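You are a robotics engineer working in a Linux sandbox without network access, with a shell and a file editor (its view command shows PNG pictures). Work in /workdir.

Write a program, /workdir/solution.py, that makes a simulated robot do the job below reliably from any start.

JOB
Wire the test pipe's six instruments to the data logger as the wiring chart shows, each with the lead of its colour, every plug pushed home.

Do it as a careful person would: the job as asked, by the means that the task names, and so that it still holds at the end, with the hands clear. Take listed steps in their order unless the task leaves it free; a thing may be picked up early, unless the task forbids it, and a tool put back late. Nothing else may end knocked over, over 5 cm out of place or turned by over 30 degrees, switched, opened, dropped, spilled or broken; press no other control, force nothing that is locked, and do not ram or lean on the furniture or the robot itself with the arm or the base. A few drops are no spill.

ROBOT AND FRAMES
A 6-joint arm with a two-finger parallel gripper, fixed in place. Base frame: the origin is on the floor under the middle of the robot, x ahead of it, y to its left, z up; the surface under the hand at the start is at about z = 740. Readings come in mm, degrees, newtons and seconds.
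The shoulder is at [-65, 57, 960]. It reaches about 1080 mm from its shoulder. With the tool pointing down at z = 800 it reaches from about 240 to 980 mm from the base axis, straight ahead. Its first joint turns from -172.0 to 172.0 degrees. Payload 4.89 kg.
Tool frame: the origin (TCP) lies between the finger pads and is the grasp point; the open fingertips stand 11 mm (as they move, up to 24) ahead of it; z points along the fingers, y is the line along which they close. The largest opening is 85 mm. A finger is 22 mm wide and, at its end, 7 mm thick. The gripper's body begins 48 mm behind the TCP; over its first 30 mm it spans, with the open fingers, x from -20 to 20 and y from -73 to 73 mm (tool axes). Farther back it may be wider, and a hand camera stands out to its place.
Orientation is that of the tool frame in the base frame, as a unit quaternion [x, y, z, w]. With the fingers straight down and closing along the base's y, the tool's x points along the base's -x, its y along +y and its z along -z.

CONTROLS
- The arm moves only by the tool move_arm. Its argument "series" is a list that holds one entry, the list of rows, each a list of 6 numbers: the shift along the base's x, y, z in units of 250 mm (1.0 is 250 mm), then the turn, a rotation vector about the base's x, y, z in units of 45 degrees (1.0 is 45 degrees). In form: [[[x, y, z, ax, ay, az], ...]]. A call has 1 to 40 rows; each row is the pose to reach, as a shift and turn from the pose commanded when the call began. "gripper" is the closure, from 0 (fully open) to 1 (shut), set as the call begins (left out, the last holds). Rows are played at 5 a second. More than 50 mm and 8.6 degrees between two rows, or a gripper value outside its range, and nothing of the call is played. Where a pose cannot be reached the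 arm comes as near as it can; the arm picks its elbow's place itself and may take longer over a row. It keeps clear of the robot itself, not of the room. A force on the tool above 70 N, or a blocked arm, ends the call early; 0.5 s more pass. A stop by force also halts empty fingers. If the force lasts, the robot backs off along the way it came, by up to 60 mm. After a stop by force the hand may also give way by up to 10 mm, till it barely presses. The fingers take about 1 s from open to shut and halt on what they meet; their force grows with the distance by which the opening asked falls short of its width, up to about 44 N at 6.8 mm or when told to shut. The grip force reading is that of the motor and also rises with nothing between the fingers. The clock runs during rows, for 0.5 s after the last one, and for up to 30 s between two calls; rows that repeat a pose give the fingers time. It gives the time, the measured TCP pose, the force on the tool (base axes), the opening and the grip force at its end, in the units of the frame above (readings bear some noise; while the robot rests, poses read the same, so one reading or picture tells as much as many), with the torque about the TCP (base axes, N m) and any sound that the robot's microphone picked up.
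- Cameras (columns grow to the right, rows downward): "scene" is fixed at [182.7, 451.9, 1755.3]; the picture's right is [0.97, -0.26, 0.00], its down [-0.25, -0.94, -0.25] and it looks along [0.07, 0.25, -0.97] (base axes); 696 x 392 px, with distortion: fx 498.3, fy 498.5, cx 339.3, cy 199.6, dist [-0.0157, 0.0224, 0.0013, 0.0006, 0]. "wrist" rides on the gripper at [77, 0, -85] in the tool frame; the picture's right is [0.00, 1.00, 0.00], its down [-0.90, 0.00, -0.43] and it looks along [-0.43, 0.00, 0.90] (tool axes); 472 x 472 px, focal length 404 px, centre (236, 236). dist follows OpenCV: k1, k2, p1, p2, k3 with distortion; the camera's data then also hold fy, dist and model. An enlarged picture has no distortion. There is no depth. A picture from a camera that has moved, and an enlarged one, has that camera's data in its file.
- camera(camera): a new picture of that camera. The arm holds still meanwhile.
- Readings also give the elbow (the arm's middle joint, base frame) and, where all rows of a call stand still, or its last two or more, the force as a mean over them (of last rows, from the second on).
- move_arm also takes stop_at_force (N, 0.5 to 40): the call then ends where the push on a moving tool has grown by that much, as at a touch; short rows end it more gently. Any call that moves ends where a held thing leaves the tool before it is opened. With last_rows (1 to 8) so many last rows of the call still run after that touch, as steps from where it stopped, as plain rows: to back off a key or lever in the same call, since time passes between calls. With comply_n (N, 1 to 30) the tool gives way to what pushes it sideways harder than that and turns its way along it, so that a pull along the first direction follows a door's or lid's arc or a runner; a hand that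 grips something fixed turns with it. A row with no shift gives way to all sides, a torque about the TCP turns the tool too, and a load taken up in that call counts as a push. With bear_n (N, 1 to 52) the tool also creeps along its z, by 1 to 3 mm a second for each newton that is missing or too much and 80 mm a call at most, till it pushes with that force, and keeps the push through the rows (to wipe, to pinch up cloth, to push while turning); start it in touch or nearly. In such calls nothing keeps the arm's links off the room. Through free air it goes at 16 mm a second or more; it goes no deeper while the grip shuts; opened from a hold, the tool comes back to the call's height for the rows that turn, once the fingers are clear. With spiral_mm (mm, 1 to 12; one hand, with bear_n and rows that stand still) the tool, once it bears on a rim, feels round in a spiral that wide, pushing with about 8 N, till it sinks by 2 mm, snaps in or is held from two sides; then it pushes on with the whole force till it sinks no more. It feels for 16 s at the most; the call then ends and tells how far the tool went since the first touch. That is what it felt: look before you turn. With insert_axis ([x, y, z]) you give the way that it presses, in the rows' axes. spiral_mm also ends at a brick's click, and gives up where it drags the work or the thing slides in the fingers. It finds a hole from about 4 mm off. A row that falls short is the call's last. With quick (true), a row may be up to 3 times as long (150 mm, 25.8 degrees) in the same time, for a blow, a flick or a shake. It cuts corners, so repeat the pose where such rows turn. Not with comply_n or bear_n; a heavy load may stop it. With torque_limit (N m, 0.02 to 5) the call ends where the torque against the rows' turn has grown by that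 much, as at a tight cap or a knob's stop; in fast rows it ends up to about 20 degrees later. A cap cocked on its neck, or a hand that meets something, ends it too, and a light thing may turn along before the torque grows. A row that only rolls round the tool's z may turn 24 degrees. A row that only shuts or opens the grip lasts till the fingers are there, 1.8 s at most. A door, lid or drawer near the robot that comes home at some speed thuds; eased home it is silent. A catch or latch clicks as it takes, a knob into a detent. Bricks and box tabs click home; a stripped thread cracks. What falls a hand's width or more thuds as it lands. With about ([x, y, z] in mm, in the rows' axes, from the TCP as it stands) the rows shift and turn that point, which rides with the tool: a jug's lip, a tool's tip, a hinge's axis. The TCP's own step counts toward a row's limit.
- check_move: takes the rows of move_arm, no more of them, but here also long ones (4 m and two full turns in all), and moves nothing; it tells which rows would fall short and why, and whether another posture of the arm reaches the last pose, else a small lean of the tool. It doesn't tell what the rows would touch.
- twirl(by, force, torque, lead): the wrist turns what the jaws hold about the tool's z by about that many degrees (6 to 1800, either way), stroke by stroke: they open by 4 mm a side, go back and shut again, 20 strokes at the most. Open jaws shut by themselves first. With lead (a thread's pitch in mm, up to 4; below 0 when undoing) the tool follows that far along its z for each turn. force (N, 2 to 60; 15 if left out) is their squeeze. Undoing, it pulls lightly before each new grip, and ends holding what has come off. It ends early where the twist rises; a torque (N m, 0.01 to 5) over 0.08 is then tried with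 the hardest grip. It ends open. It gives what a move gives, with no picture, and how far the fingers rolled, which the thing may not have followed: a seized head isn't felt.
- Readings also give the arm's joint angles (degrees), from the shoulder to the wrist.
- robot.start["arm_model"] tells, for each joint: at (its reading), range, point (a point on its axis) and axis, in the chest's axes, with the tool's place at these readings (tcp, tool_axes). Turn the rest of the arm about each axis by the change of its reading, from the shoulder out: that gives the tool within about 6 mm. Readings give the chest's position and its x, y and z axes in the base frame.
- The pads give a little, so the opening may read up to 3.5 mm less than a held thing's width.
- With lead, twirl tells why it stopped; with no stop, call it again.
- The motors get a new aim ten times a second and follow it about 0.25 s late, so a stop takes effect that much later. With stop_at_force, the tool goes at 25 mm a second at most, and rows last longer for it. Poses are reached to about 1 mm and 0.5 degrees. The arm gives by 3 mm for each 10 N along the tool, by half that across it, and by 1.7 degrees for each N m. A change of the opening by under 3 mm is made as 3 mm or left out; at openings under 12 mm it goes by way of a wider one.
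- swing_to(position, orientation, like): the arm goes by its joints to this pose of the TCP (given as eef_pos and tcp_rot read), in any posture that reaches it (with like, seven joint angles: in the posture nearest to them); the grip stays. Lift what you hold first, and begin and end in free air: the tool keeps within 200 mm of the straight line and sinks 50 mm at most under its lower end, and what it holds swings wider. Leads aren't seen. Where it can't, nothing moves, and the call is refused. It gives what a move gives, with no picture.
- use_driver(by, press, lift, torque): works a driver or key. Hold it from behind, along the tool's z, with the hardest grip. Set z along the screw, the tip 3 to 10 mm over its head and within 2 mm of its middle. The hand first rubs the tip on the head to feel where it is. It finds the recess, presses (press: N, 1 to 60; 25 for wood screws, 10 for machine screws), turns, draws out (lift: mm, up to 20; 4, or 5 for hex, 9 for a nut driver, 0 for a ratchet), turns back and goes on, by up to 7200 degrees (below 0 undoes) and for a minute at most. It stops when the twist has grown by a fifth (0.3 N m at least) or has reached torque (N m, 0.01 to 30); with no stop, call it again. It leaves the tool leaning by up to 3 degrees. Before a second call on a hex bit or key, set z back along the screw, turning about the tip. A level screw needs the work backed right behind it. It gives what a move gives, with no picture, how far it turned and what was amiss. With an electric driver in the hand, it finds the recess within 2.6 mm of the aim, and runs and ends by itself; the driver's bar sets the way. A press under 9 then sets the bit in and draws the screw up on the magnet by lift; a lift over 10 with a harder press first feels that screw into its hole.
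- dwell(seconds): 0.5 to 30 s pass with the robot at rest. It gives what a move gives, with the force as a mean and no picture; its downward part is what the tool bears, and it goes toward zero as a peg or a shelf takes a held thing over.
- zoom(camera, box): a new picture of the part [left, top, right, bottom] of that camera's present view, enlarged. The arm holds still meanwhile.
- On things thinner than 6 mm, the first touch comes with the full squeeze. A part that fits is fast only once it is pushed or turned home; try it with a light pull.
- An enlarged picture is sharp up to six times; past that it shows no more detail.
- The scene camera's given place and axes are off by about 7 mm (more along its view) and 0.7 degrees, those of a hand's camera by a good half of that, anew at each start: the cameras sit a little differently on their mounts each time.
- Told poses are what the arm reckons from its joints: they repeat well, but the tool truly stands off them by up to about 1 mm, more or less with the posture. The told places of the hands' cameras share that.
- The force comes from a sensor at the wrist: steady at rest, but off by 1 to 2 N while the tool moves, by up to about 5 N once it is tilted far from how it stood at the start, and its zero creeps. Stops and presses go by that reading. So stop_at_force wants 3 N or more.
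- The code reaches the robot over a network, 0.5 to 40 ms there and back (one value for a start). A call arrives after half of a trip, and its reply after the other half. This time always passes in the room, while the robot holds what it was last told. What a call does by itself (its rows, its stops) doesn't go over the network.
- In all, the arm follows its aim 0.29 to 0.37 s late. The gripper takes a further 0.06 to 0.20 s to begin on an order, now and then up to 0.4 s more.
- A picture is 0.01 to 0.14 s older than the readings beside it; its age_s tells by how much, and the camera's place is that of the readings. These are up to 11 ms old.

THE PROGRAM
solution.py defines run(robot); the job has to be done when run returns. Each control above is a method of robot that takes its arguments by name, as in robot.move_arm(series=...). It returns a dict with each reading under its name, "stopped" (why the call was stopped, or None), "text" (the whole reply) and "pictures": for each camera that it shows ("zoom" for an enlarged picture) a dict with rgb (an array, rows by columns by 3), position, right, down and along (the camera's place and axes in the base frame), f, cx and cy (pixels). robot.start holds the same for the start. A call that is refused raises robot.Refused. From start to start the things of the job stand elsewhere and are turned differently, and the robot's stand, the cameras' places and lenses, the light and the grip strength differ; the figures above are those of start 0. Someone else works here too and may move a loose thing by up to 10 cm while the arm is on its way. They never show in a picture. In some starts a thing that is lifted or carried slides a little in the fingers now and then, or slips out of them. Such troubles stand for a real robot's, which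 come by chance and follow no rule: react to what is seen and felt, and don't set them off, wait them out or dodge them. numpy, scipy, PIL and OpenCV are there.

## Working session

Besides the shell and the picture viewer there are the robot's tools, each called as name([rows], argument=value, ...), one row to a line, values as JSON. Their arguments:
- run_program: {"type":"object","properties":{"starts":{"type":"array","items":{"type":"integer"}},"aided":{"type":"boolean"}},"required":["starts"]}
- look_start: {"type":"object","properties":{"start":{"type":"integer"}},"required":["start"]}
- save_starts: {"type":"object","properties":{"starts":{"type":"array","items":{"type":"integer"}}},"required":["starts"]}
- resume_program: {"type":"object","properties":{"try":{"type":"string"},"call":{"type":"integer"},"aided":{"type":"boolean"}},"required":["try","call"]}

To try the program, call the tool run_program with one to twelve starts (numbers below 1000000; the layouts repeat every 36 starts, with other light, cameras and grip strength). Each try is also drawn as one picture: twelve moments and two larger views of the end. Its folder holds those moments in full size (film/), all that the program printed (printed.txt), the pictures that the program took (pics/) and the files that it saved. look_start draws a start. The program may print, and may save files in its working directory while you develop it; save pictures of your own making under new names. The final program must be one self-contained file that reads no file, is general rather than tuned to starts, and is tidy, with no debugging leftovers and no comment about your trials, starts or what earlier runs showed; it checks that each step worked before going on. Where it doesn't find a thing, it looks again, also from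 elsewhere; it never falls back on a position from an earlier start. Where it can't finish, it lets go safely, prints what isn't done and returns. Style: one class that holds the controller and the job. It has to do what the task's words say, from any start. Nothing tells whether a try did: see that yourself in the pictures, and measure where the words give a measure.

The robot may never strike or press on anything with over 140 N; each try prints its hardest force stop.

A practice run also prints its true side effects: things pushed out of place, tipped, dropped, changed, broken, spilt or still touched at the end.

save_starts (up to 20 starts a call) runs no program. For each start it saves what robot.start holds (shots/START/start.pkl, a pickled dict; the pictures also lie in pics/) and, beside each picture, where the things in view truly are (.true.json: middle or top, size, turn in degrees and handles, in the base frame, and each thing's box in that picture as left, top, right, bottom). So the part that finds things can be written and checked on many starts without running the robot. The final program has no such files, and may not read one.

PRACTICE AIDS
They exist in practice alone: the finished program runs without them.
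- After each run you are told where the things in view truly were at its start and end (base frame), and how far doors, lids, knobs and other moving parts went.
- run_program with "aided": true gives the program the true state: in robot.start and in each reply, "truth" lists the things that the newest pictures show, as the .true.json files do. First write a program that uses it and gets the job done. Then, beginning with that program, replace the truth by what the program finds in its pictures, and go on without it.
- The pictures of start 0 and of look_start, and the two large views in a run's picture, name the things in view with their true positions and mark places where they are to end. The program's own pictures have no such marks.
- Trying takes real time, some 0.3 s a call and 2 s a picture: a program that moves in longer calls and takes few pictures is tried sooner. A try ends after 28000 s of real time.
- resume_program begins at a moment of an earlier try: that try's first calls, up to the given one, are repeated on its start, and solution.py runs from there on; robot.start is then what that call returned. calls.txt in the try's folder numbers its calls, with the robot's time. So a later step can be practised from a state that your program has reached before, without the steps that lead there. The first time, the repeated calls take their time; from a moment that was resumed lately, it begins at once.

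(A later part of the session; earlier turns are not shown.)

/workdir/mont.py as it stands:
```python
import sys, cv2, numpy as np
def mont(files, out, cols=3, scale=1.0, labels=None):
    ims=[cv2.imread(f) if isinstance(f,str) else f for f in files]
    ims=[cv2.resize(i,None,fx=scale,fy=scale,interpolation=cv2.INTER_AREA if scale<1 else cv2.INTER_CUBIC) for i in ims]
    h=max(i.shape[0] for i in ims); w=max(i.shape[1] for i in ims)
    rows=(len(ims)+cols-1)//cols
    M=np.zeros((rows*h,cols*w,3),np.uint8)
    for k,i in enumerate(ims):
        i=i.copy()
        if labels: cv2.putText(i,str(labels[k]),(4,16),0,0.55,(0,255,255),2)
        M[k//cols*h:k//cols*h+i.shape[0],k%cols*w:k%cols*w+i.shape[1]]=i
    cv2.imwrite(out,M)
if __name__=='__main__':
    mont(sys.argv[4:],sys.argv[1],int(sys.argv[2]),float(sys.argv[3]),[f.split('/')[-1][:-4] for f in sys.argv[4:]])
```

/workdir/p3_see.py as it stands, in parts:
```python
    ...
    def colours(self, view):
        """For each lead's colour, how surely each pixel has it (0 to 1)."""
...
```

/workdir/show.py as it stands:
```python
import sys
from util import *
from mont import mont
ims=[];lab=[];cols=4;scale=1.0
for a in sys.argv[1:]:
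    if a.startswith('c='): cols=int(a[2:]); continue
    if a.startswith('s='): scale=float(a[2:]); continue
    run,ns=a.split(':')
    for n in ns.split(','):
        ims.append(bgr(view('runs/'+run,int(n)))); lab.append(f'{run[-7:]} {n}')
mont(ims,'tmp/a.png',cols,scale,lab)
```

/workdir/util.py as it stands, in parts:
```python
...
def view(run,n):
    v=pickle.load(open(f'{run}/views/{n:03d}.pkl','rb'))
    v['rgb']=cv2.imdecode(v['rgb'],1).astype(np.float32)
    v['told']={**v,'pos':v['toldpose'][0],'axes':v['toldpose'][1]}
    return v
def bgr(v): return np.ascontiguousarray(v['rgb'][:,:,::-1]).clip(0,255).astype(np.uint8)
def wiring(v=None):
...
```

```bash
cd /workdir && grep -vE "held|enter|push |seat |gauge|jut" runs/024_start34/log.txt | cut -c1-230 | awk 'NR<=48'; echo ...; grep -n -m3 -B8 -A3 "TROUBLE" runs/024_start34/log.txt | cut -c1-250 | tail -50; grep -n "70 N\|force on the tool r\|blocked" runs/024_start34/log.txt | head
```

```text
[4 v1] bench [730. 100.] 0.93 [733. 104.   0.]
[6 v2] bench [730. 100.] 0.93 [730. 116.   0.]
[31 v9] chart 0.42
[42 v12] places r(-299,-59,33|0.99) r(-356,-90,32|0.98) o(85,-102,21|0.98) o(27,-114,19|0.96) y(-73,-97,32|0.98) y(-21,-60,33|0.98) g(390,-48,6|0.97) g(326,-54,6|0.96) b(-132,-153,-12|0.98) b(-177,-116,-20|0.98) w(132,-91,-9|0.99)
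[42 v12] draw blue 0.0 [-222. -295.    2.] 48 -173
[55 v13]   call: stopped in row 17: the force on the tool changed b None [-0.2 -0.2  1.3]
[56 v13] grasp [-220.4 -294.3   25.4] 0.4 [-0.2 -0.2  1.3] [-0.2 -0.4  1.2] 3.2 31.2
[63 v13] drawn [-173. -411.   41.] [0.1 0.3 0.3] 3.2
[80 v16] places r(-299,-59,33|0.98) r(-356,-90,32|0.98) o(86,-102,21|0.98) o(27,-114,20|0.95) y(-73,-96,32|0.98) y(-20,-60,33|0.98) g(390,-48,5|0.97) g(326,-54,4|0.96) b(-127,-242,-2|0.99) b(-215,-244,-1|0.98) w(132,-90,-9|0.98) w
[80 v16] draw white 0.49 [  88. -243.    2.] -67 179
[93 v17]   call: stopped in row 17: the force on the tool changed b None [ 0.1 -0.2  1.3]
[94 v17] grasp [  85.9 -240.1   25.4] 0.98 [ 0.1 -0.2  1.3] [ 0.  -0.3  1.1] 2.8 32.0
[102 v17] drawn [ 187. -379.   41.] [0.2 0.3 0.4] 2.8
[118 v20] places r(-299,-59,33|0.98) r(-356,-90,32|0.98) o(86,-102,21|0.98) o(27,-114,19|0.95) y(-20,-61,32|0.98) y(-73,-97,32|0.98) g(390,-48,5|0.97) g(326,-54,5|0.96) b(-215,-244,-1|0.98) b(-127,-243,-2|0.98) w(213,-195,-13|0.98
[118 v20] draw orange 0.0 [ 106. -277.    2.] -82 90
[131 v21]   call: stopped in row 17: the force on the tool changed b None [ 0.  -0.3  1.8]
[132 v21] grasp [ 105.7 -273.4   25.4] 0.4 [ 0.  -0.3  1.8] [0.  0.3 1.3] 3.2 32.3
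[137 v21] drawn [  87. -370.   41.] [-0.1  0.   0.4] 3.2
[153 v24] places r(-300,-59,33|0.98) r(-356,-90,32|0.98) o(117,-199,7|0.98) o(53,-203,-4|0.95) y(-73,-96,32|0.98) y(-20,-60,33|0.98) g(390,-48,6|0.98) g(326,-54,6|0.97) b(-215,-244,-2|0.98) b(-127,-243,-1|0.98) w(214,-195,-13|0.99
[153 v24] draw yellow 0.08 [  25. -241.    2.] -72 -25
[165 v25]   call: stopped in row 17: the force on the tool changed b None [-0.5  0.5  1.1]
[166 v25] grasp [  25.4 -238.7   25.5] 0.4 [-0.5  0.5  1.1] [-0.2  0.   1.1] 3.2 31.7
[174 v25] drawn [ -29. -403.   41.] [ 0.1 -0.4  0.8] 3.2
[190 v28] places r(-356,-90,32|0.98) r(-300,-59,33|0.98) o(60,-204,-4|0.99) o(116,-199,7|0.98) y(22,-228,4|0.98) y(-68,-238,6|0.98) g(390,-48,5|0.98) g(326,-54,4|0.96) b(-127,-243,-2|0.99) b(-216,-244,-2|0.98) w(213,-195,-13|0.98)
[190 v28] draw red 0.08 [-244. -230.    2.] -77 -281
[203 v29]   call: stopped in row 17: the force on the tool changed b None [-0.6 -0.6  1.3]
[204 v29] grasp [-244.3 -228.3   25.5] 0.4 [-0.6 -0.6  1.3] [-0.3 -0.5  1. ] 3.2 31.5
[213 v29] drawn [-281. -411.   41.] [-0.1  0.5 -0.1] 3.2
[228 v32] places r(-329,-245,3|0.98) r(-254,-234,1|0.98) o(117,-198,6|0.99) o(60,-204,-3|0.98) y(21,-227,5|0.99) y(-68,-238,6|0.98) g(390,-48,4|0.98) g(326,-54,5|0.96) b(-127,-243,-2|0.99) b(-214,-244,-3|0.98) w(213,-195,-12|0.98)
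[228 v32] draw green 0.0 [ 373. -228.    2.] -87 320
[239 v33]   call: stopped in row 17: the force on the tool changed b None [-0.5  0.2  1.8]
[241 v33] grasp [ 372.7 -224.8   25.3] 0.4 [-0.5  0.2  1.8] [-0.4  0.5  1.4] 3.2 31.5
[250 v33] drawn [ 320. -411.   41.] [ 0.1 -0.2  0.9] 3.2
[268 v36] places r(-254,-234,2|0.98) r(-328,-245,2|0.98) o(60,-204,-4|0.99) o(116,-199,7|0.98) y(22,-227,4|0.99) y(-68,-238,6|0.98) g(382,-243,-11|0.98) g(297,-242,-10|0.97) b(-215,-245,-3|0.98) b(-127,-243,-2|0.98) w(214,-196,-13
[268 v36] options r(-254,-234,2|0.98)>-100:4.01 o(116,-199,7|0.98)>240:4.01 y(-68,-238,6|0.98)>-240:4.01 g(297,-242,-10|0.97)>-20:4.01 b(-127,-243,-2|0.98)>20:4.01 w(214,-196,-13|0.98)>100:4.36 o(60,-204,-4|0.99)>60:4.58 b(-215,-2
[276 v38] inspect red [-254.5 -232.2    7.1] [91.9  0.8 -1.8] 1.0 1.0
[284 v38] grasp [-254.3 -239.5   26.4] 0.04 [-0.4 -0.3  0.8] [-0.2 -0.2  0.9] 12.8 32.4
[309 v39] SEATED red port 1 False
[325 v43] places r(-319,-228,80|0.98) o(117,-199,6|0.99) o(60,-204,-3|0.98) y(22,-228,4|0.99) y(-68,-238,6|0.98) g(382,-243,-10|0.98) g(298,-242,-10|0.97) b(-128,-243,-1|0.98) b(-206,-223,5|0.85) w(213,-195,-12|0.98) w(186,-239,24
[325 v43] options r(-319,-228,80|0.98)>-300:0.01 o(117,-199,6|0.99)>240:4.01 y(-68,-238,6|0.98)>-240:4.01 g(298,-242,-10|0.97)>-20:4.01 b(-128,-243,-1|0.98)>20:4.01 w(213,-195,-12|0.98)>100:4.35 o(60,-204,-3|0.98)>60:4.58 w(186,-2
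[337 v45] inspect red [-319.4 -226.4    6.1] [169.8   1.2  -0.7] 0.98 0.97
[344 v45] grasp [-314.8 -226.6   27.5] 0.02 [-0.5  0.4  1.2] [-0.5 -0.1  0.9] 13.2 31.8
[366 v46] SEATED red inlet pressure False
[382 v50] places o(117,-199,7|0.99) o(60,-204,-3|0.98) y(22,-228,4|0.99) y(-68,-238,6|0.98) g(383,-243,-10|0.98) g(298,-242,-9|0.98) b(-127,-243,-2|0.98) b(-206,-222,3|0.98) w(213,-195,-13|0.98) w(185,-239,24|0.91) {}
[382 v50] options o(117,-199,7|0.99)>240:4.01 y(-68,-238,6|0.98)>-240:4.01 g(298,-242,-9|0.98)>-20:4.01 b(-127,-243,-2|0.98)>20:4.01 w(213,-195,-13|0.98)>100:4.36 o(60,-204,-3|0.98)>60:4.58 b(-206,-222,3|0.98)>-180:4.61 w(185,-239
[390 v52] inspect orange [ 116.4 -197.     6.2] [96.7  1.  -1.3] 1.0 1.0
[397 v52] grasp [ 117.4 -200.9   26.8] 0.02 [-0.6 -0.4  1. ] [-0.4 -0.5  1.1] 12.8 31.6
[421 v53] SEATED orange outlet pressure False
...
233-[1166 v158] grasp [ -88.3 -409.5   25.5] 0.4 [-0.8  1.3  4.5] [-0.9  0.6  2. ] 2.5 31.9
234-[1169 v158] tugged [-1.   0.4  0.7] 2.5
235-[1184 v162] places w(-89,-377,2|0.91) w(-75,-393,-24|0.85) {}
236-[1184 v162] options w(-75,-393,-24|0.85)>300:7.80 w(-89,-377,2|0.91)>100:9.80
237-[1192 v164] inspect white [ -74.2 -388.7    7.3] [65.3  3.5 -2.2] 0.88 0.84
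238-[1192 v164] blocked inf
239-[1192 v164] tug white 6.6 6 [ -89. -421.    6.] -24 -60 [-48.  -5.   0.]
240-[1200 v165]   call: stopped in row 17: the force on the tool changed b None [-2.   1.3  6.4]
241:[1200 v165] TROUBLE the fingers met something on the way down
242-[1214 v168] places w(-89,-377,2|0.90) w(-74,-391,-25|0.88) {}
243-[1214 v168] options w(-74,-391,-25|0.88)>300:8.50 w(-89,-377,2|0.90)>100:10.50
244-[1222 v170] inspect white [ -73.4 -388.6    5.6] [64.2  1.3 -1.2] 0.9 0.9
245-[1222 v170] blocked inf
246-[1222 v170] tug white 6.94 9 [ -97. -438.    6.] -25 0 [-21. -43.   0.]
247-[1231 v171]   call: stopped in row 17: the force on the tool changed b None [-2.7  1.1  5. ]
248:[1231 v171] TROUBLE the fingers met something on the way down
249-[1244 v174] places w(-91,-377,7|0.86) w(-74,-393,-26|0.85) {}
250-[1244 v174] options w(-74,-393,-26|0.85)>300:9.20 w(-91,-377,7|0.86)>100:11.20
251-[1251 v176] inspect white [ -73.4 -388.8    6.4] [63.3  1.7 -1.5] 0.92 0.92
252-[1251 v176] blocked inf
253-[1251 v176] tug white 7.09 6 [ -90. -421.    6.] -26 -60 [-48.  -3.   0.]
254-[1259 v177]   call: stopped in row 17: the force on the tool changed b None [-4.8  1.5 11.8]
255:[1259 v177] TROUBLE the fingers met something on the way down
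256-[1272 v180] places w(-90,-377,3|0.92) w(-74,-392,-25|0.87) {}
257-[1272 v180] options w(-74,-392,-25|0.87)>300:9.90 w(-90,-377,3|0.92)>100:11.90
258-[1272 v180] tug white 7.0 9 [ -99. -439.    6.] -31 0 [-25. -41.   0.]
134:[680 v87] blocked inf
142:[726 v94] blocked inf
150:[767 v101] blocked inf
208:[1055 v138] blocked inf
216:[1089 v145] blocked inf
224:[1127 v152] blocked inf
238:[1192 v164] blocked inf
245:[1222 v170] blocked inf
252:[1251 v176] blocked inf
264:[1304 v186] blocked inf
```

View /workdir/runs/024_start34/film.png

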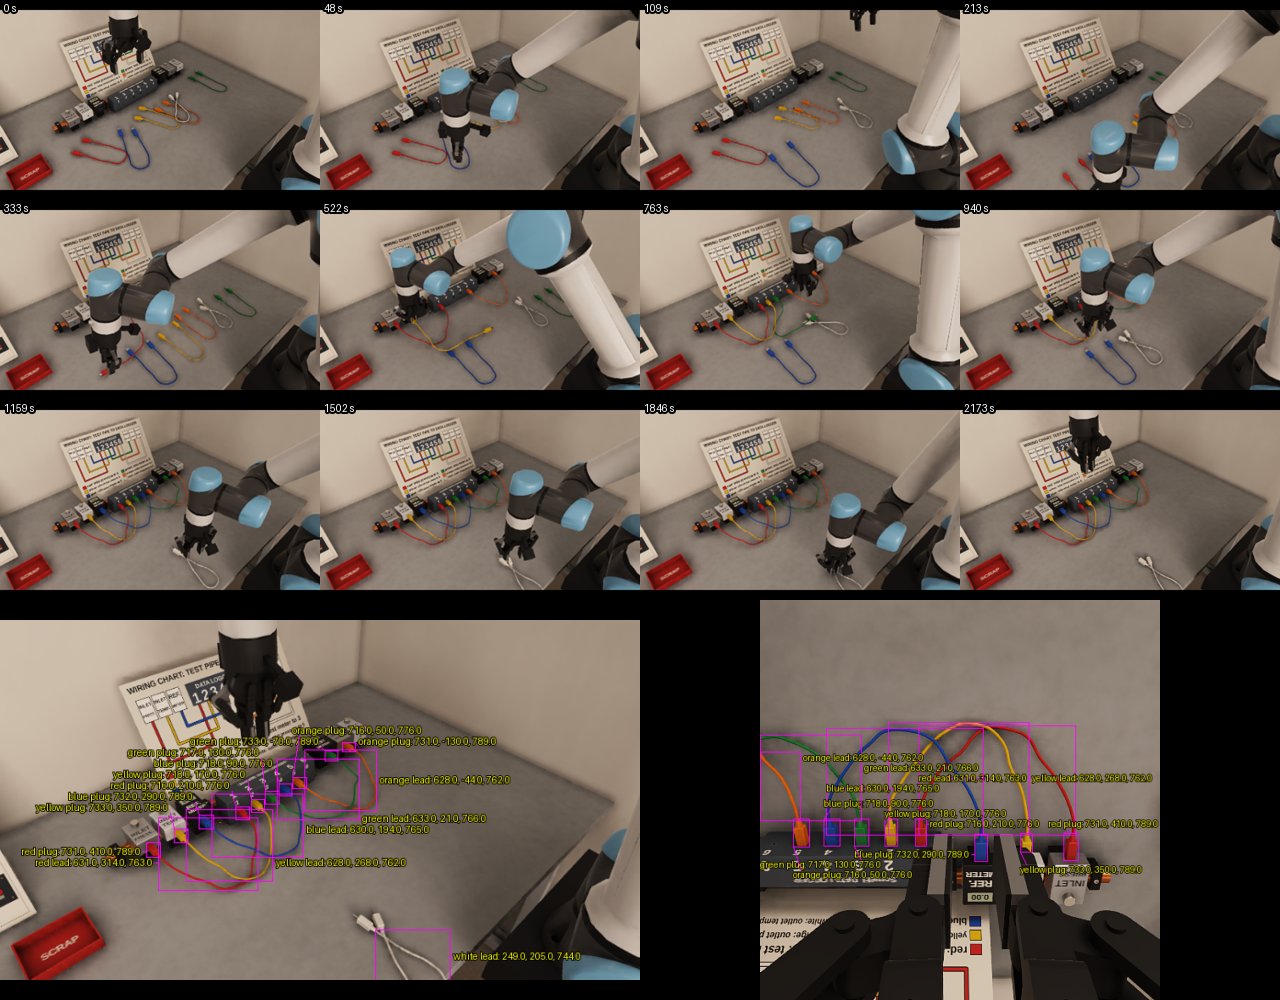

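```bash
cd /workdir && grep -vE "held|enter|push |seat |gauge|jut" runs/024_start34/log.txt | awk '/v8[4-9]\]|v9[0-9]\]|v10[0-3]\]|v13[5-9]\]|v1[45][0-9]\]/' | cut -c1-200; grep -n "call:" runs/024_start34/log.txt | grep -v "changed b" | head; python show.py 024_start34:17,35,86,87,88,89,93,94,95,96,101,102,103,138,139,140,145,146,147,152,153,164,165,171 c=6 s=0.62
```

```text
[671 v85] places g(232,-220,-95|0.98) b(-129,-235,-5|0.98) b(-206,-222,4|0.98) w(219,-189,-21|0.92) w(198,-200,2|0.91) {'green': 0}
[671 v85] options g(232,-220,-95|0.98)>180:1.00 b(-129,-235,-5|0.98)>20:4.01 b(-206,-222,4|0.98)>-180:4.62 w(219,-189,-21|0.92)>100:6.99 w(198,-200,2|0.91)>300:7.12
[680 v87] inspect green [ 233.5 -218.3    7.9] [-4.  9. 11.] 0.88 0.6
[680 v87] blocked inf
[680 v87] tug green 0.55 10 [ 174. -214.    9.] 81 0 [-101.   15.    0.]
[694 v88]   call: stopped in row 17: the force on the tool changed b None [-0.1  0.8  1.6]
[695 v88] grasp [ 174.5 -212.2   25.4] 0.4 [-0.1  0.8  1.6] [0.1 0.6 1.2] 2.5 32.6
[701 v88] tugged [ 0.1 -0.4  0.3] 2.5
[716 v92] places g(135,-203,-93|0.97) b(-129,-234,-5|0.99) b(-206,-222,3|0.98) w(123,-174,-14|0.94) w(100,-188,20|0.90) {'green': 0, 'white': 3.7}
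[716 v92] options g(135,-203,-93|0.97)>180:1.70 b(-129,-234,-5|0.99)>20:4.01 b(-206,-222,3|0.98)>-180:4.62 w(100,-188,20|0.90)>100:9.52 w(123,-174,-14|0.94)>100:9.70
[726 v94] inspect green [ 133.9 -200.7   10.5] [-1.4 10.5 21.4] 0.91 0.48
[726 v94] blocked inf
[726 v94] tug green 0.5 10 [  74. -202.   12.] -88 0 [-102.   -3.    0.]
[735 v95]   call: stopped in row 17: the force on the tool changed b None [-0.1  0.7  1.4]
[736 v95] grasp [  74.5 -199.3   25.3] 0.41 [-0.1  0.7  1.4] [-0.4  0.2  1.1] 2.5 31.7
[742 v95] tugged [-0.4 -0.3  0.6] 2.5
[758 v99] places g(35,-201,-91|0.98) b(-206,-223,4|0.98) b(-129,-234,-5|0.98) w(35,-175,-2|0.87) w(8,-203,-132|0.61) {'green': 0, 'white': 3.85}
[758 v99] options g(35,-201,-91|0.98)>180:2.40 b(-129,-234,-5|0.98)>20:4.01 b(-206,-223,4|0.98)>-180:4.62 w(35,-175,-2|0.87)>100:9.57 w(8,-203,-132|0.61)>100:11.07
[767 v101] inspect green [  34.4 -200.8   15.2] [0.1 2.5 6.6] 0.91 0.04
[767 v101] blocked inf
[767 v101] tug green 0.64 13 [ -43. -202.   10.] 82 0 [-101.   14.    0.]
[781 v102]   call: stopped in row 17: the force on the tool changed b None [-0.3  0.6  1.9]
[783 v102] grasp [ -43.2 -200.1   25.2] 0.4 [-0.3  0.6  1.9] [-0.4  0.2  1.6] 2.5 31.5
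[788 v102] tugged [-0.4  0.   0.5] 2.5
[1048 v136] places w(-58,-214,6|0.98) w(-31,-216,-23|0.98) {}
[1048 v136] options w(-58,-214,6|0.98)>300:5.00 w(-31,-216,-23|0.98)>100:7.00
[1055 v138] inspect white [ -58.1 -211.8    6.6] [95.9 -3.5 -0.5] 1.0 1.0
[1055 v138] blocked inf
[1055 v138] tug white 0.58 15 [ -43. -300.    4.] 18 0 [ 15. -46.   0.]
[1064 v139]   call: stopped in row 17: the force on the tool changed b None [-0.8  0.9  1.6]
[1065 v139] grasp [ -42.9 -299.7   25.2] 0.4 [-0.8  0.9  1.6] [-0.8  0.8  1. ] 3.2 31.7
[1068 v139] tugged [-1.2  0.3  0.4] 3.2
[1082 v143] places w(-27,-252,-16|0.98) w(-53,-262,16|0.98) {}
[1082 v143] options w(-53,-262,16|0.98)>100:7.68 w(-27,-252,-16|0.98)>100:7.70
[1089 v145] inspect white [ -54.  -260.4    7.5] [107.   -2.7  -0.2] 0.98 0.98
[1089 v145] blocked inf
[1089 v145] tug white 0.81 14 [ -57. -340.    4.] -19 0 [-16. -45.   0.]
[1099 v146]   call: stopped in row 17: the force on the tool changed b None [-1.4  0.4  2.3]
[1100 v146] grasp [ -57.9 -339.7   25.4] 0.4 [-1.4  0.4  2.3] [-1.1  0.2  1.5] 2.5 31.5
[1103 v146] tugged [-0.9  0.3  0.6] 2.5
[1119 v150] places w(-58,-289,6|0.94) w(-42,-299,-19|0.91) {}
[1119 v150] options w(-42,-299,-19|0.91)>300:6.40 w(-58,-289,6|0.94)>100:8.40
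[1127 v152] inspect white [ -41.6 -296.8    6.8] [70.1  2.3 -0.8] 0.85 0.83
[1127 v152] blocked inf
[1127 v152] tug white 2.18 13 [ -70. -369.    4.] -18 0 [-15. -46.   0.]
[1135 v153]   call: stopped in row 17: the force on the tool passed it None [-1.   0.9  1.3]
[1136 v153] grasp [ -70.9 -368.3   25.7] 0.4 [-1.   0.9  1.3] [-1.4  1.1  0.9] 2.8 31.7
[1139 v153] tugged [-0.6  0.8  1. ] 2.8
[1154 v157] places w(-77,-331,7|0.92) w(-61,-344,-19|0.87) {}
[1154 v157] options w(-61,-344,-19|0.87)>300:7.10 w(-77,-331,7|0.92)>100:9.10
[1154 v157] tug white 4.03 12 [ -88. -411.    5.] -20 0 [-16. -45.   0.]
[1165 v158]   call: stopped in row 17: the force on the tool changed b None [-0.8  1.3  4.5]
[1166 v158] grasp [ -88.3 -409.5   25.5] 0.4 [-0.8  1.3  4.5] [-0.9  0.6  2. ] 2.5 31.9
[1169 v158] tugged [-1.   0.4  0.7] 2.5
226:[1135 v153]   call: stopped in row 17: the force on the tool passed it None [-1.   0.9  1.3]
```

View /workdir/tmp/a.png

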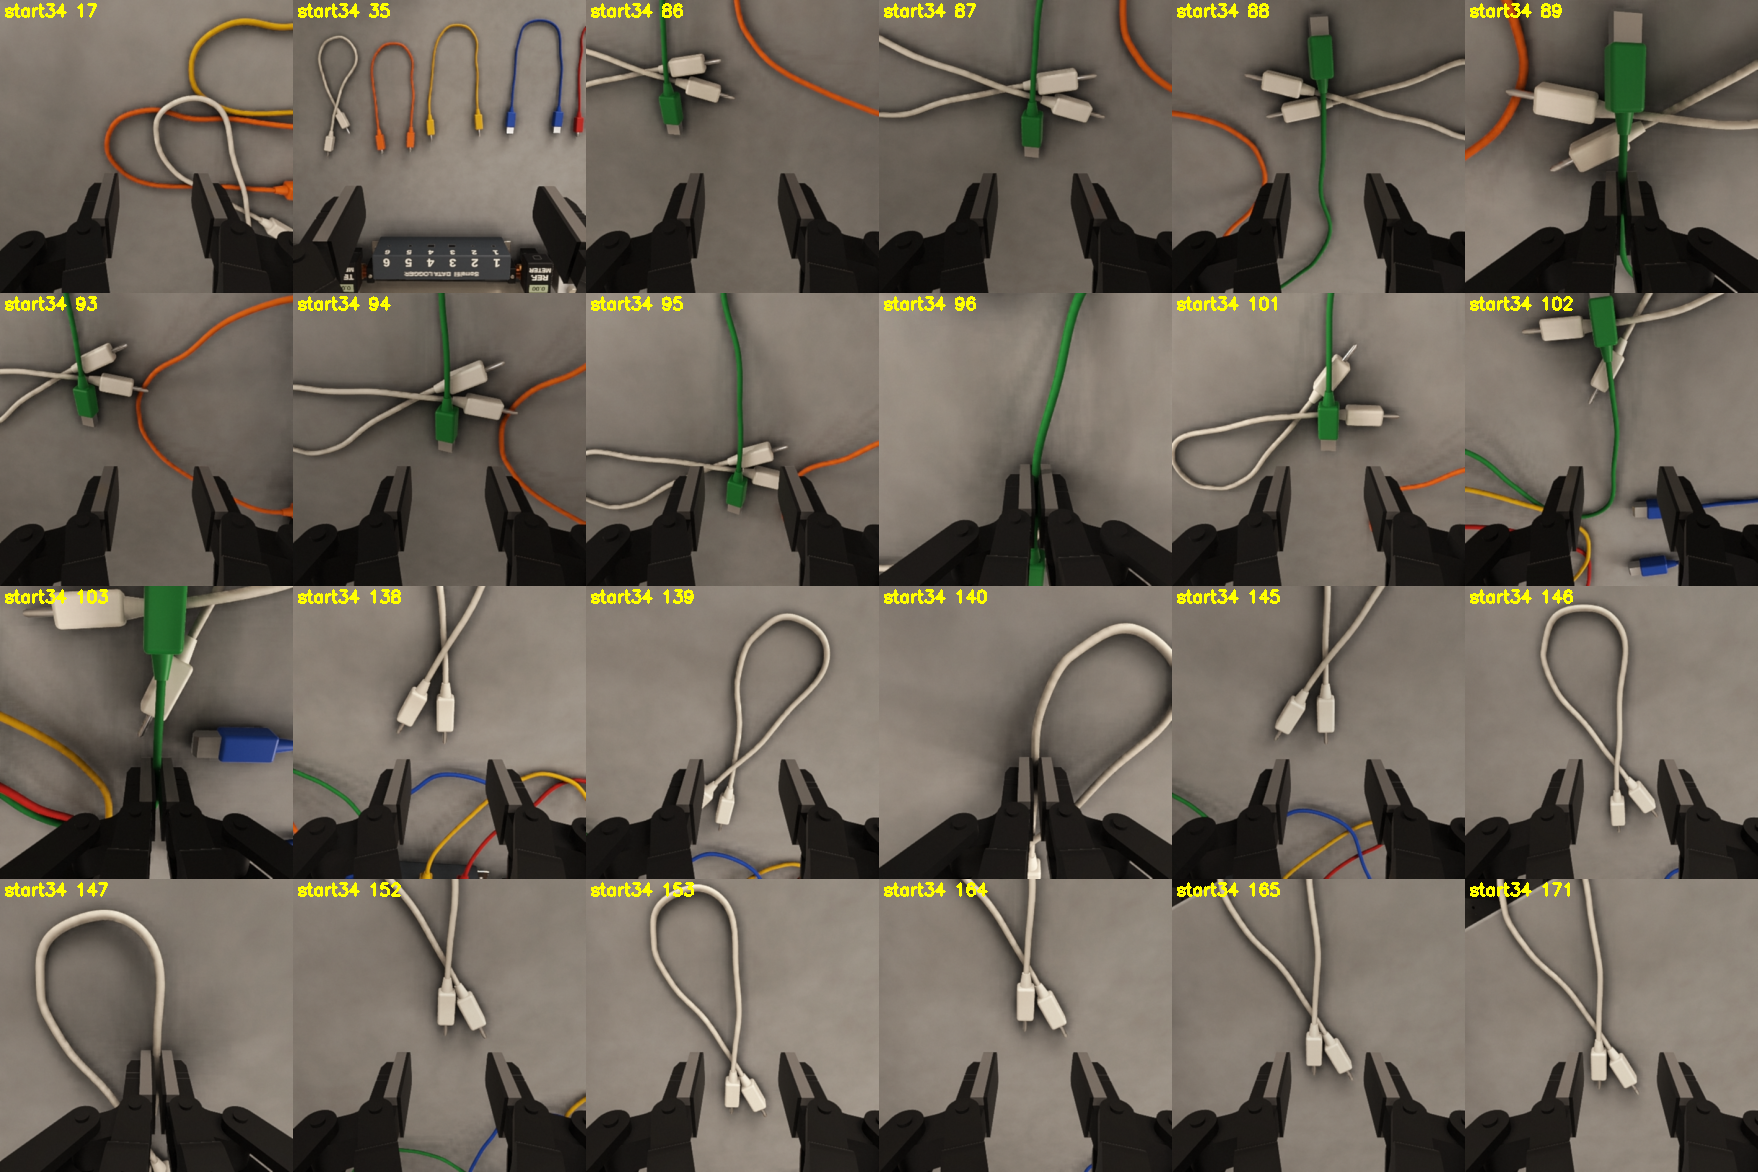

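```bash
cd /workdir && grep -vE "enter|push |seat |gauge|places|call: stopped in row 17|tugged|drawn" runs/024_start27/log.txt | cut -c1-175 | awk 'NR>4' | grep -v "held \[" | head -120
```

```text
[60 v13] grasp [ -20.1 -218.2   24. ] 0.4 [-0.8 -0.2  3. ] [0.4 0.1 3.4] 2.4 44.0
[85 v16] draw green 0.5 [ 277. -208.    2.] 17 320
[98 v17] grasp [ 278.4 -207.5   24. ] 0.54 [-0.2  0.3  0.9] [-0.1  0.2  0.8] 3.1 43.6
[123 v20] draw yellow 0.08 [ -24. -309.    2.] -85 71
[138 v21] grasp [ -23.9 -308.2   24.1] 1.07 [-1.3 -0.6  4.3] [ 0.5 -0.2  3.5] 3.1 43.4
[159 v24] options r(-250,-217,-20|0.98)>-100:4.01 o(99,-347,-4|0.95)>240:4.10 r(-310,-195,-20|0.97)>-300:4.63 o(1,-305,3|0.94)>60:5.07 g(295,-243,-11|0.98)>-20:5.70 g(343,-195
[169 v26] inspect red [-248.5 -216.2    6.4] [69.5  1.5  1.3] 1.0 1.0
[176 v26] grasp [-250.3 -220.2   26.4] 0.02 [-0.2 -0.1  0.7] [-0.  -0.3  0.7] 12.9 43.3
[192 v27] jut 5.2
[201 v27] SEATED red port 1 False
[218 v31] options r(-307,-170,77|0.98)>-300:0.01 o(99,-347,-4|0.94)>240:4.02 o(1,-305,4|0.97)>60:5.12 g(295,-243,-11|0.97)>-20:5.70 g(343,-195,2|0.96)>180:6.60 b(-86,-260,25|0
[230 v33] inspect red [-306.2 -169.3    5.9] [168.1   0.4   0.5] 1.0 1.0
[236 v33] grasp [-301.7 -171.    26.7] 0.02 [-0.5  0.3  1.4] [-0.4  0.2  1.5] 12.9 43.7
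[247 v34] jut 3.9
[257 v34] SEATED red inlet pressure False
[274 v38] options o(99,-347,-5|0.97)>240:4.10 o(1,-305,3|0.94)>60:5.12 g(295,-243,-10|0.97)>-20:5.70 g(343,-196,1|0.97)>180:6.60 y(-6,-234,14|0.98)>-240:6.76 b(-85,-260,24|0.9
[283 v40] inspect orange [  99.3 -345.7    6.3] [87.1 -0.4  0.1] 0.98 1.0
[290 v40] grasp [  98.7 -348.9   30.1] 0.31 [-0.8 -0.3  1.1] [-0.8 -0.4  1. ] 13.3 44.3
[313 v41] jut 3.5
[321 v41] SEATED orange outlet pressure True
[338 v45] options o(13,-291,115|0.98)>60:0.28 b(-84,-263,22|0.98)>-180:5.29 b(-45,-264,40|0.98)>20:5.32 g(295,-243,-10|0.98)>-20:5.70 g(343,-195,2|0.96)>180:6.60 w(246,-243,25
[350 v47] inspect orange [  14.3 -290.8    6.1] [-155.5    5.4    1.6] 0.98 0.98
[356 v47] grasp [  17.9 -288.5   30.2] 0.24 [-0.7 -0.1  0.2] [-0.7  0.1  0.6] 13.3 44.0
[373 v48] jut -1.3
[373 v48] TROUBLE (held) the orange plug sits badly in the fingers
[373 v48] put down [ 60. -80.   6.]
[383 v48]   call: stopped in row 3: the force on the tool changed by None [-0.3 -0.8  0.9]
[384 v49] TROUBLE the orange plug sits badly in the fingers
[398 v52] options o(59,-99,49|0.98)>60:0.71 y(62,-212,-6|0.98)>-240:4.51 b(-45,-262,47|0.98)>20:5.23 b(-82,-265,29|0.98)>-180:5.28 g(295,-243,-11|0.97)>-20:6.00 y(94,-220,5|0.
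[408 v54] inspect orange [ 60.  -97.8   5.3] [139.9  -0.   -3.2] 1.0 1.0
[414 v54] grasp [  63.  -100.6   27.1] 0.02 [-0.8 -0.2  0.3] [-0.7 -0.1  0.4] 13.3 44.3
[422 v55] jut 3.7
[432 v55] SEATED orange port 5 False
[448 v59] options y(62,-212,-7|0.98)>-240:4.56 b(-44,-261,47|0.98)>20:5.23 b(-82,-265,29|0.98)>-180:5.25 g(295,-243,-11|0.97)>-20:5.70 y(95,-220,6|0.99)>-60:6.51 g(343,-195,1|
[457 v61] inspect yellow [  63.3 -210.2    4.9] [83.6  1.1 -1.1] 1.0 1.0
[464 v61] grasp [  62.2 -214.6   26.7] 0.02 [-0.5 -0.1  0.9] [-0.7 -0.   1. ] 13.3 43.9
[485 v62] jut 4.4
[495 v62] SEATED yellow inlet temperature False
[510 v66] options y(20,-185,-91|0.98)>-60:0.01 b(-121,-172,51|0.94)>20:4.68 b(-137,-242,48|0.98)>-180:4.86 g(295,-243,-10|0.98)>-20:6.00 g(343,-196,1|0.96)>180:6.90 w(246,-243
[520 v68] inspect yellow [  21.5 -184.4    4.8] [-1.3  1.2 -1.1] 1.0 1.0
[527 v68] grasp [  16.7 -183.2   26.7] 0.02 [-0.1 -0.5  0.4] [-0.3 -0.5  0.5] 13.3 44.0
[540 v69] jut 5.6
[550 v69] SEATED yellow port 2 False
[566 v73] draw blue 0.0 [  29. -225.    2.] -12 -42
[579 v74] grasp [  29.1 -224.8   23.9] 0.4 [-0.8 -0.2  1.6] [-1.4 -1.1  3.5] 3.1 43.9
[604 v77] options b(-36,-237,11|0.98)>20:4.01 b(-147,-263,28|0.98)>-180:4.01 g(295,-243,-11|0.97)>-20:5.70 g(343,-195,2|0.96)>180:6.60 w(246,-243,26|0.90)>100:8.50 w(263,-237,
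[612 v79] inspect blue [ -34.4 -236.1    6.7] [101.2   2.1  -0.6] 1.0 1.0
[619 v79] grasp [ -33.5 -240.1   26.9] 0.02 [-0.3 -0.7  0.7] [-0.5 -0.7  0.7] 15.0 43.9
[634 v80] jut 5.1
[644 v80] SEATED blue port 4 False
[661 v84] options b(-149,-247,101|0.98)>-180:0.01 g(295,-243,-10|0.97)>-20:5.70 g(343,-195,2|0.96)>180:6.60 w(247,-243,26|0.90)>100:7.90 w(264,-237,39|0.84)>300:8.53
[670 v86] inspect blue [-148.8 -246.4    5.7] [-168.4   -0.2    1. ] 0.98 0.97
[678 v86] grasp [-145.  -245.6   26.5] 0.02 [-0.3 -0.1  0.8] [-0.4 -0.2  1. ] 15.0 43.6
[693 v87] jut 3.6
[702 v87] SEATED blue reference meter False
[719 v91] options g(295,-243,-11|0.97)>-20:5.70 g(343,-196,2|0.97)>180:6.60 w(246,-242,26|0.86)>100:7.90 w(263,-237,39|0.86)>300:8.49
[726 v93] inspect green [ 296.1 -241.8    7.5] [79.6  5.5 -0.7] 0.88 0.8
[726 v93] blocked inf
[726 v93] tug green 1.66 16 [ 286. -337.    4.] 4 -40 [-28. -39.   0.]
[737 v94] grasp [ 287.9 -336.3   24.3] 0.84 [-0.3 -0.3  0.9] [-0.4 -0.2  0.9] 3.1 43.5
[755 v98] options g(298,-287,-25|0.96)>-20:6.40 w(264,-276,-7|0.84)>100:8.12 g(329,-264,-13|0.98)>180:8.31 w(280,-272,6|0.85)>300:8.83
[764 v100] inspect green [ 299.8 -285.7    5.6] [64.5  6.8 -1.1] 0.93 0.93
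[764 v100] blocked inf
[764 v100] tug green 2.93 22 [ 245. -405.    3.] -3 -20 [-19. -44.   0.]
[773 v101]   resync [ 0.4 -1.2 24.3] ["out of reach, approached as far as the arm can: row 12 (row 12: the arm would meet the robot's body; short by 4.0 mm and 0.0 degrees)"]
[774 v101] TROUBLE the fingers met something on the way down
[787 v104] options g(298,-288,-25|0.97)>-20:7.10 w(264,-276,-7|0.81)>100:7.78 w(281,-272,7|0.85)>300:8.37 g(329,-265,-13|0.98)>180:9.01
[795 v106] inspect green [ 299.6 -286.     6.6] [64.8  5.9 -0. ] 0.93 0.93
[795 v106] blocked inf
[795 v106] tug green 3.14 24 [ 246. -417.    2.] 13 -60 [-35. -33.   0.]
[803 v107]   resync [ 0.2 -0.2 52. ] ["out of reach, approached as far as the arm can: row 7 (row 7: the arm would meet the robot's body; short by 7.0 mm and 0.0 degrees)"]
[804 v107] TROUBLE the fingers met something on the way down
[817 v110] options g(298,-287,-25|0.96)>-20:7.80 w(264,-276,-7|0.82)>100:8.70 w(280,-272,6|0.88)>300:9.32 g(329,-264,-13|0.98)>180:9.71
[817 v110] tug green 3.36 21 [ 245. -401.    3.] -8 -20 [-22. -42.   0.]
[828 v111]   resync [ 0.5  0.4 14.7] ["out of reach, approached as far as the arm can: row 14 (row 14: the arm would meet the robot's body; short by 4.0 mm and 0.0 degrees)"]
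[830 v111] TROUBLE the fingers met something on the way down
[842 v114] options w(264,-275,-6|0.86)>100:7.60 w(280,-272,6|0.85)>300:8.33 g(298,-288,-25|0.97)>-20:8.50 g(329,-265,-13|0.98)>180:10.41
[851 v116] inspect white [ 265.2 -274.7    6. ] [83.9  1.4  1.7] 0.8 0.81
[851 v116] blocked inf
[851 v116] tug white 2.14 8 [ 259. -322.    6.] -7 -40 [-35. -33.   0.]
[862 v117] grasp [ 258.6 -323.3   24.1] 0.69 [-1.  -0.3  1.6] [-0.5 -0.3  1.1] 2.7 44.0
[880 v121] options w(254,-293,-27|0.97)>100:6.40 w(282,-271,-0|0.94)>300:8.00 g(298,-286,-33|0.98)>-20:8.30 g(328,-266,-12|0.98)>180:10.21
[889 v123] inspect white [ 256.3 -292.5    5.4] [63.1 -0.7  0.1] 1.0 1.0
[896 v123] grasp [ 251.4 -301.2   27. ] 0.08 [-0.8 -0.1  1.4] [-0.7 -0.2  1.5] 13.3 44.1
[914 v124] jut 10.4
[925 v124] SEATED white port 6 False
[943 v128] options w(299,-241,-84|0.95)>300:1.00 g(288,-257,-109|0.98)>-20:7.80 g(322,-275,-71|0.97)>180:9.63
[952 v130] inspect white [ 300.5 -239.9    6. ] [5.2 0.2 1.1] 0.96 0.96
[952 v130] blocked inf
[952 v130] tug white 1.3 26 [ 146. -232.    2.] 76 0 [-99.  24.   0.]
[967 v131] grasp [ 146.3 -230.8   24.3] 0.4 [-0.4 -0.1  0.9] [-0.3 -0.1  0.9] 2.4 44.2
[988 v135] options w(200,-208,-81|0.97)>300:1.70 g(190,-225,-104|0.96)>-20:9.20 g(246,-273,-82|0.97)>180:9.29
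[996 v137] inspect white [ 201.7 -206.8    5.9] [8.3 1.4 2.6] 0.98 0.98
[996 v137] blocked inf
[996 v137] tug white 1.35 26 [  47. -212.    2.] 73 -20 [-58.  43.   0.]
[1010 v138] grasp [  46.9 -209.7   24. ] 0.4 [-1.2  0.   3.5] [-0.2 -0.5  3.3] 2.4 44.4
[1030 v142] options w(146,-189,-78|0.95)>300:2.40 g(184,-265,-88|0.97)>180:8.84 g(137,-206,-103|0.94)>-20:9.15
[1038 v144] inspect white [ 147.1 -188.2    6. ] [11.2  2.3  0.2] 0.95 0.95
[1038 v144] blocked inf
[1038 v144] tug white 1.58 27 [  -9. -177.    2.] 46 -60 [17. 70.  0.]
[1051 v145] grasp [  -9.3 -176.4   24.3] 0.4 [-0.8  0.1  1.5] [-0.7 -0.   1.1] 2.4 43.9
[1070 v149] options w(138,-183,-96|0.94)>300:3.10 g(157,-256,-100|0.97)>180:7.69 g(125,-198,-121|0.98)>-20:8.10
[1070 v149] tug white 1.64 18 [  33. -163.    3.] 65 -60 [-6. 72.  0.]
[1085 v150] grasp [  31.8 -163.3   24.3] 1.02 [-1.   0.1  1.2] [-0.8 -0.1  0.6] 3.7 43.2
[1104 v154] options w(83,-178,-136|0.93)>300:3.80 g(56,-206,-139|0.92)>180:10.83 g(67,-183,-157|0.95)>-20:11.11
[1113 v156] inspect white [  87.8 -179.8    4.6] [-45.9   0.3   1. ] 0.98 0.97
[1113 v156] blocked inf
[1113 v156] tug white 3.54 17 [  13. -110.    3.] 40 -60 [16. 45.  0.]
[1128 v157] grasp [  14.  -108.1   24.4] 1.61 [-0.6  0.6  1.6] [-0.6  0.3  1.4] 3.1 43.8
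[1146 v161] options w(70,-163,-135|0.96)>300:4.50 g(41,-199,-145|0.91)>180:10.80 g(50,-171,-167|0.95)>-20:11.33
[1155 v163] inspect white [  71.8 -163.7    4.3] [-46.6   1.8  -0.1] 0.98 0.95
[1155 v163] blocked inf
[1155 v163] tug white 4.49 8 [  36. -130.    6.] 46 60 [-46. -13.   0.]
[1163 v164] TROUBLE the white cord is not where it was seen
[1175 v167] options w(70,-163,-136|0.96)>300:5.20 g(41,-200,-145|0.91)>180:10.80 g(50,-170,-167|0.94)>-20:11.33
[1186 v169] inspect white [  71.2 -163.1    5.9] [-46.4   0.7   0.5] 0.97 0.97
[1186 v169] blocked inf
[1186 v169] tug white 4.71 13 [  17. -107.    4.] 36 -60 [19. 44.  0.]
[1199 v170] TROUBLE the fingers met something on the way down
[1212 v173] options w(70,-164,-136|0.96)>300:5.90 g(41,-200,-145|0.90)>180:10.80 g(50,-171,-166|0.95)>-20:11.33
```

View /workdir/runs/024_start27/film.png

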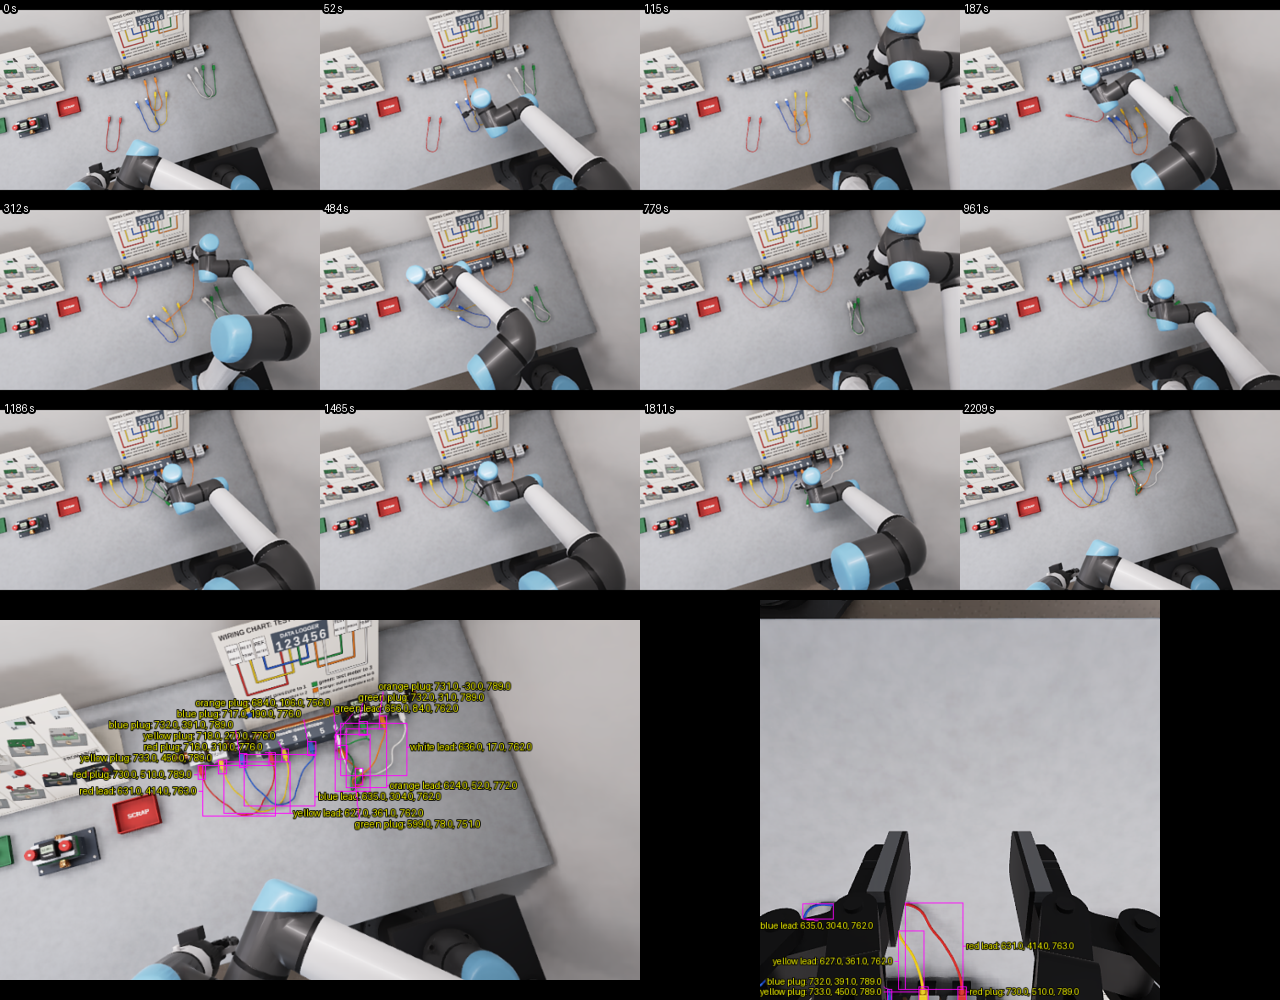

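```bash
cd /workdir && python show.py 024_start27:12,16,17,20,47,48,93,94,100,116,123,124,127,128,130,131,137,138,144,150,156,163,169,173 c=6 s=0.62
```

```text
(no output)
```

View /workdir/tmp/a.png

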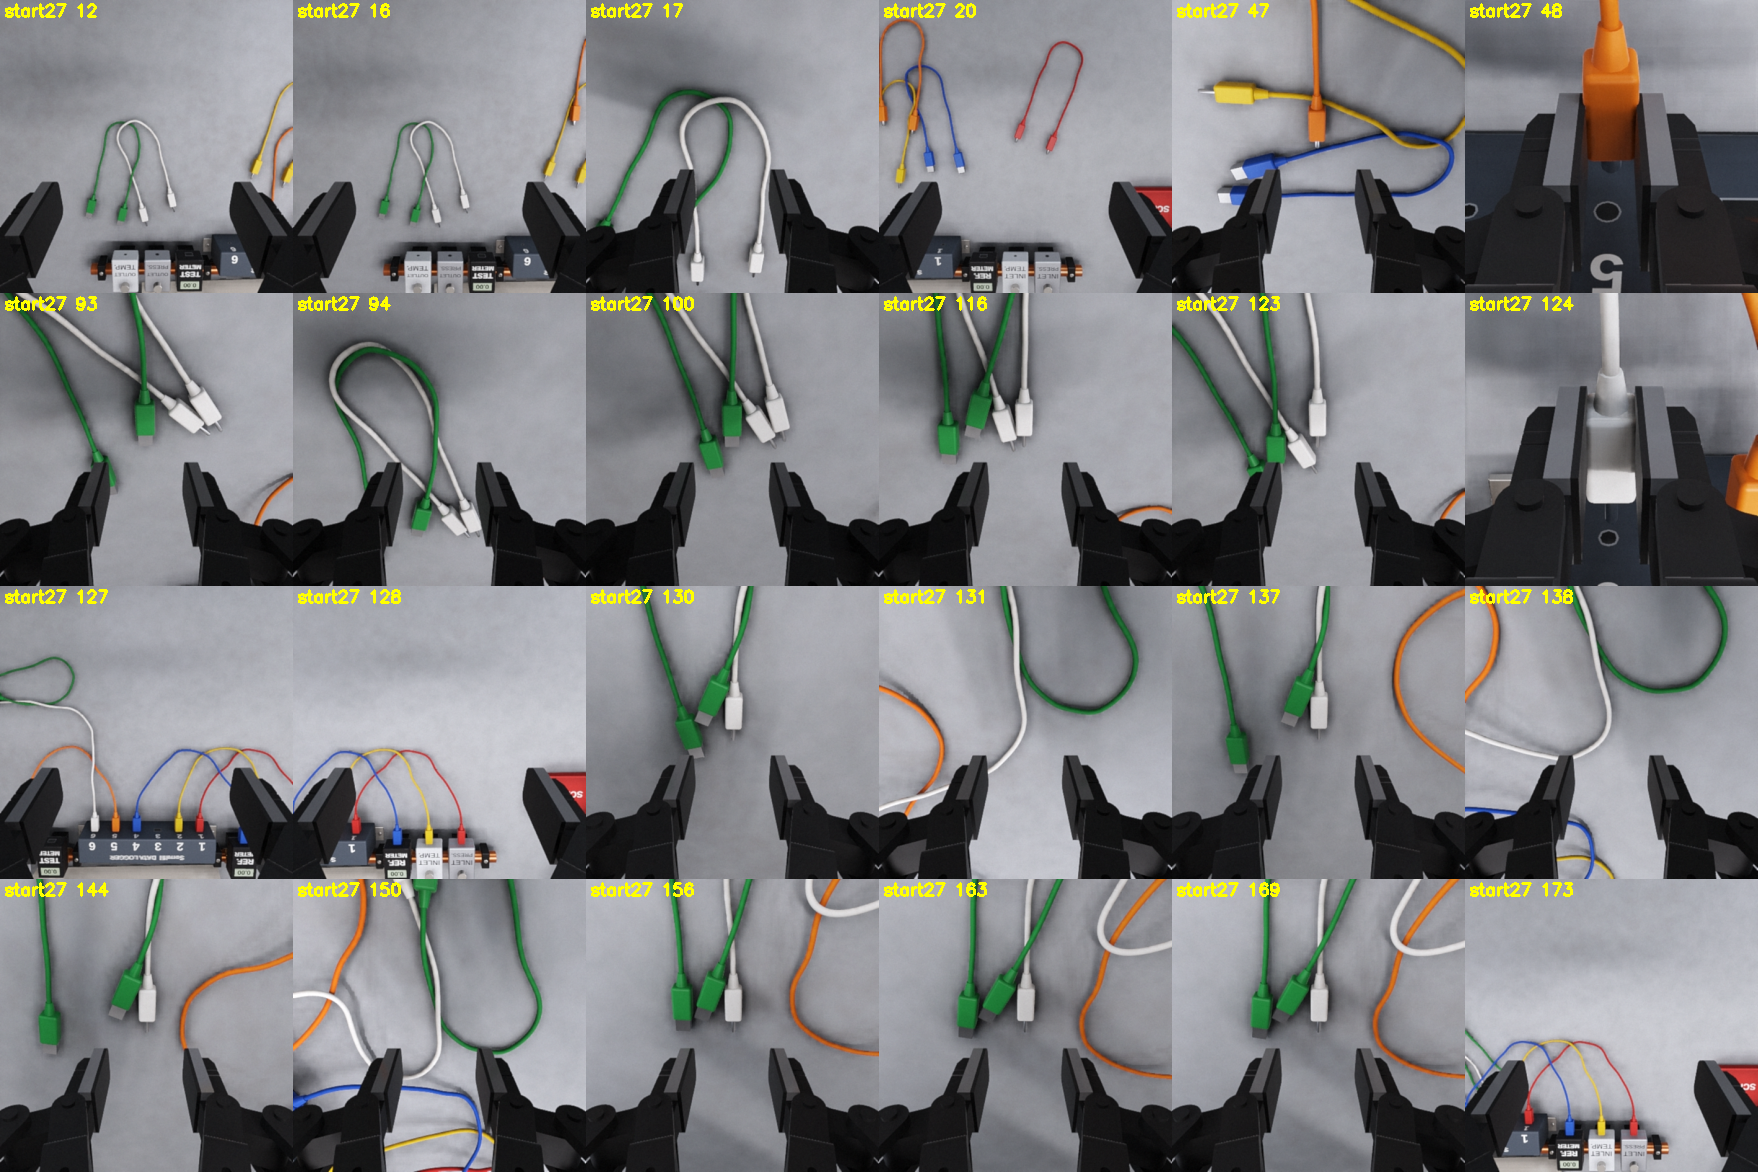

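```bash
cd /workdir && grep -E "places" runs/024_start27/log.txt | head -4 | sed 's/.*) {/{/' ; grep -E "places|draw" runs/015_start27/log.txt | head -12 | sed 's/places.*) {/{/' | cut -c1-220; python - <<'E'
from util import *
a=view('runs/024_start27',17); b=view('runs/024_start27',12); c=view('runs/024_start27',94)
w=wiring(b)
m=w.colours(b); mm=np.dstack([m['white'],np.maximum(m['green'],m['white']),m['white']])*255
ims=[cv2.resize(bgr(a)[110:410,0:330],None,fx=2,fy=2,interpolation=cv2.INTER_CUBIC),cv2.resize(bgr(b)[180:380,120:300],None,fx=3,fy=3,interpolation=cv2.INTER_CUBIC),cv2.resize(mm.astype(np.uint8)[180:380,120:300],None,fx=3,fy=3,interpolation=cv2.INTER_NEAREST)]
cv2.imwrite('tmp/a.png',np.hstack(ims))
E
```

```text
{'orange': 0, 'yellow': 1.75, 'green': 0.7999999999999998, 'blue': 1.25, 'white': 1.35}
{'yellow': 1.35, 'green': 0.7999999999999998, 'blue': 2.0999999999999996, 'white': 1.35}
{'yellow': 1.35, 'blue': 2.0999999999999996}
{}
[42 v12] {'yellow': 1.75, 'blue': 1.25, 'green': 0.7999999999999998, 'orange': 0, 'white': 1.35}
[42 v12] draw orange 0.08 [ -19. -219.    2.] -72 -40
[66 v13] drawn [ -40. -411.   41.] [-0.1  0.4  0.1] 2.4
[82 v16] {'yellow': 1.35, 'blue': 2.0999999999999996, 'green': 0.7999999999999998, 'white': 1.3}
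[82 v16] draw green 0.49 [ 277. -207.    2.] 17 320
[105 v17] drawn [ 328. -391.   41.] [ 0.  -0.1  0.7] 3.1
[120 v20] {'yellow': 1.35, 'blue': 2.05}
[120 v20] draw yellow 0.21 [ -22. -310.    2.] -80 72
[140 v21] drawn [  68. -405.   41.] [0.2 0.4 0.5] 2.7
[156 v24] {}
[209 v31] {'red': 0}
[265 v38] {}
```

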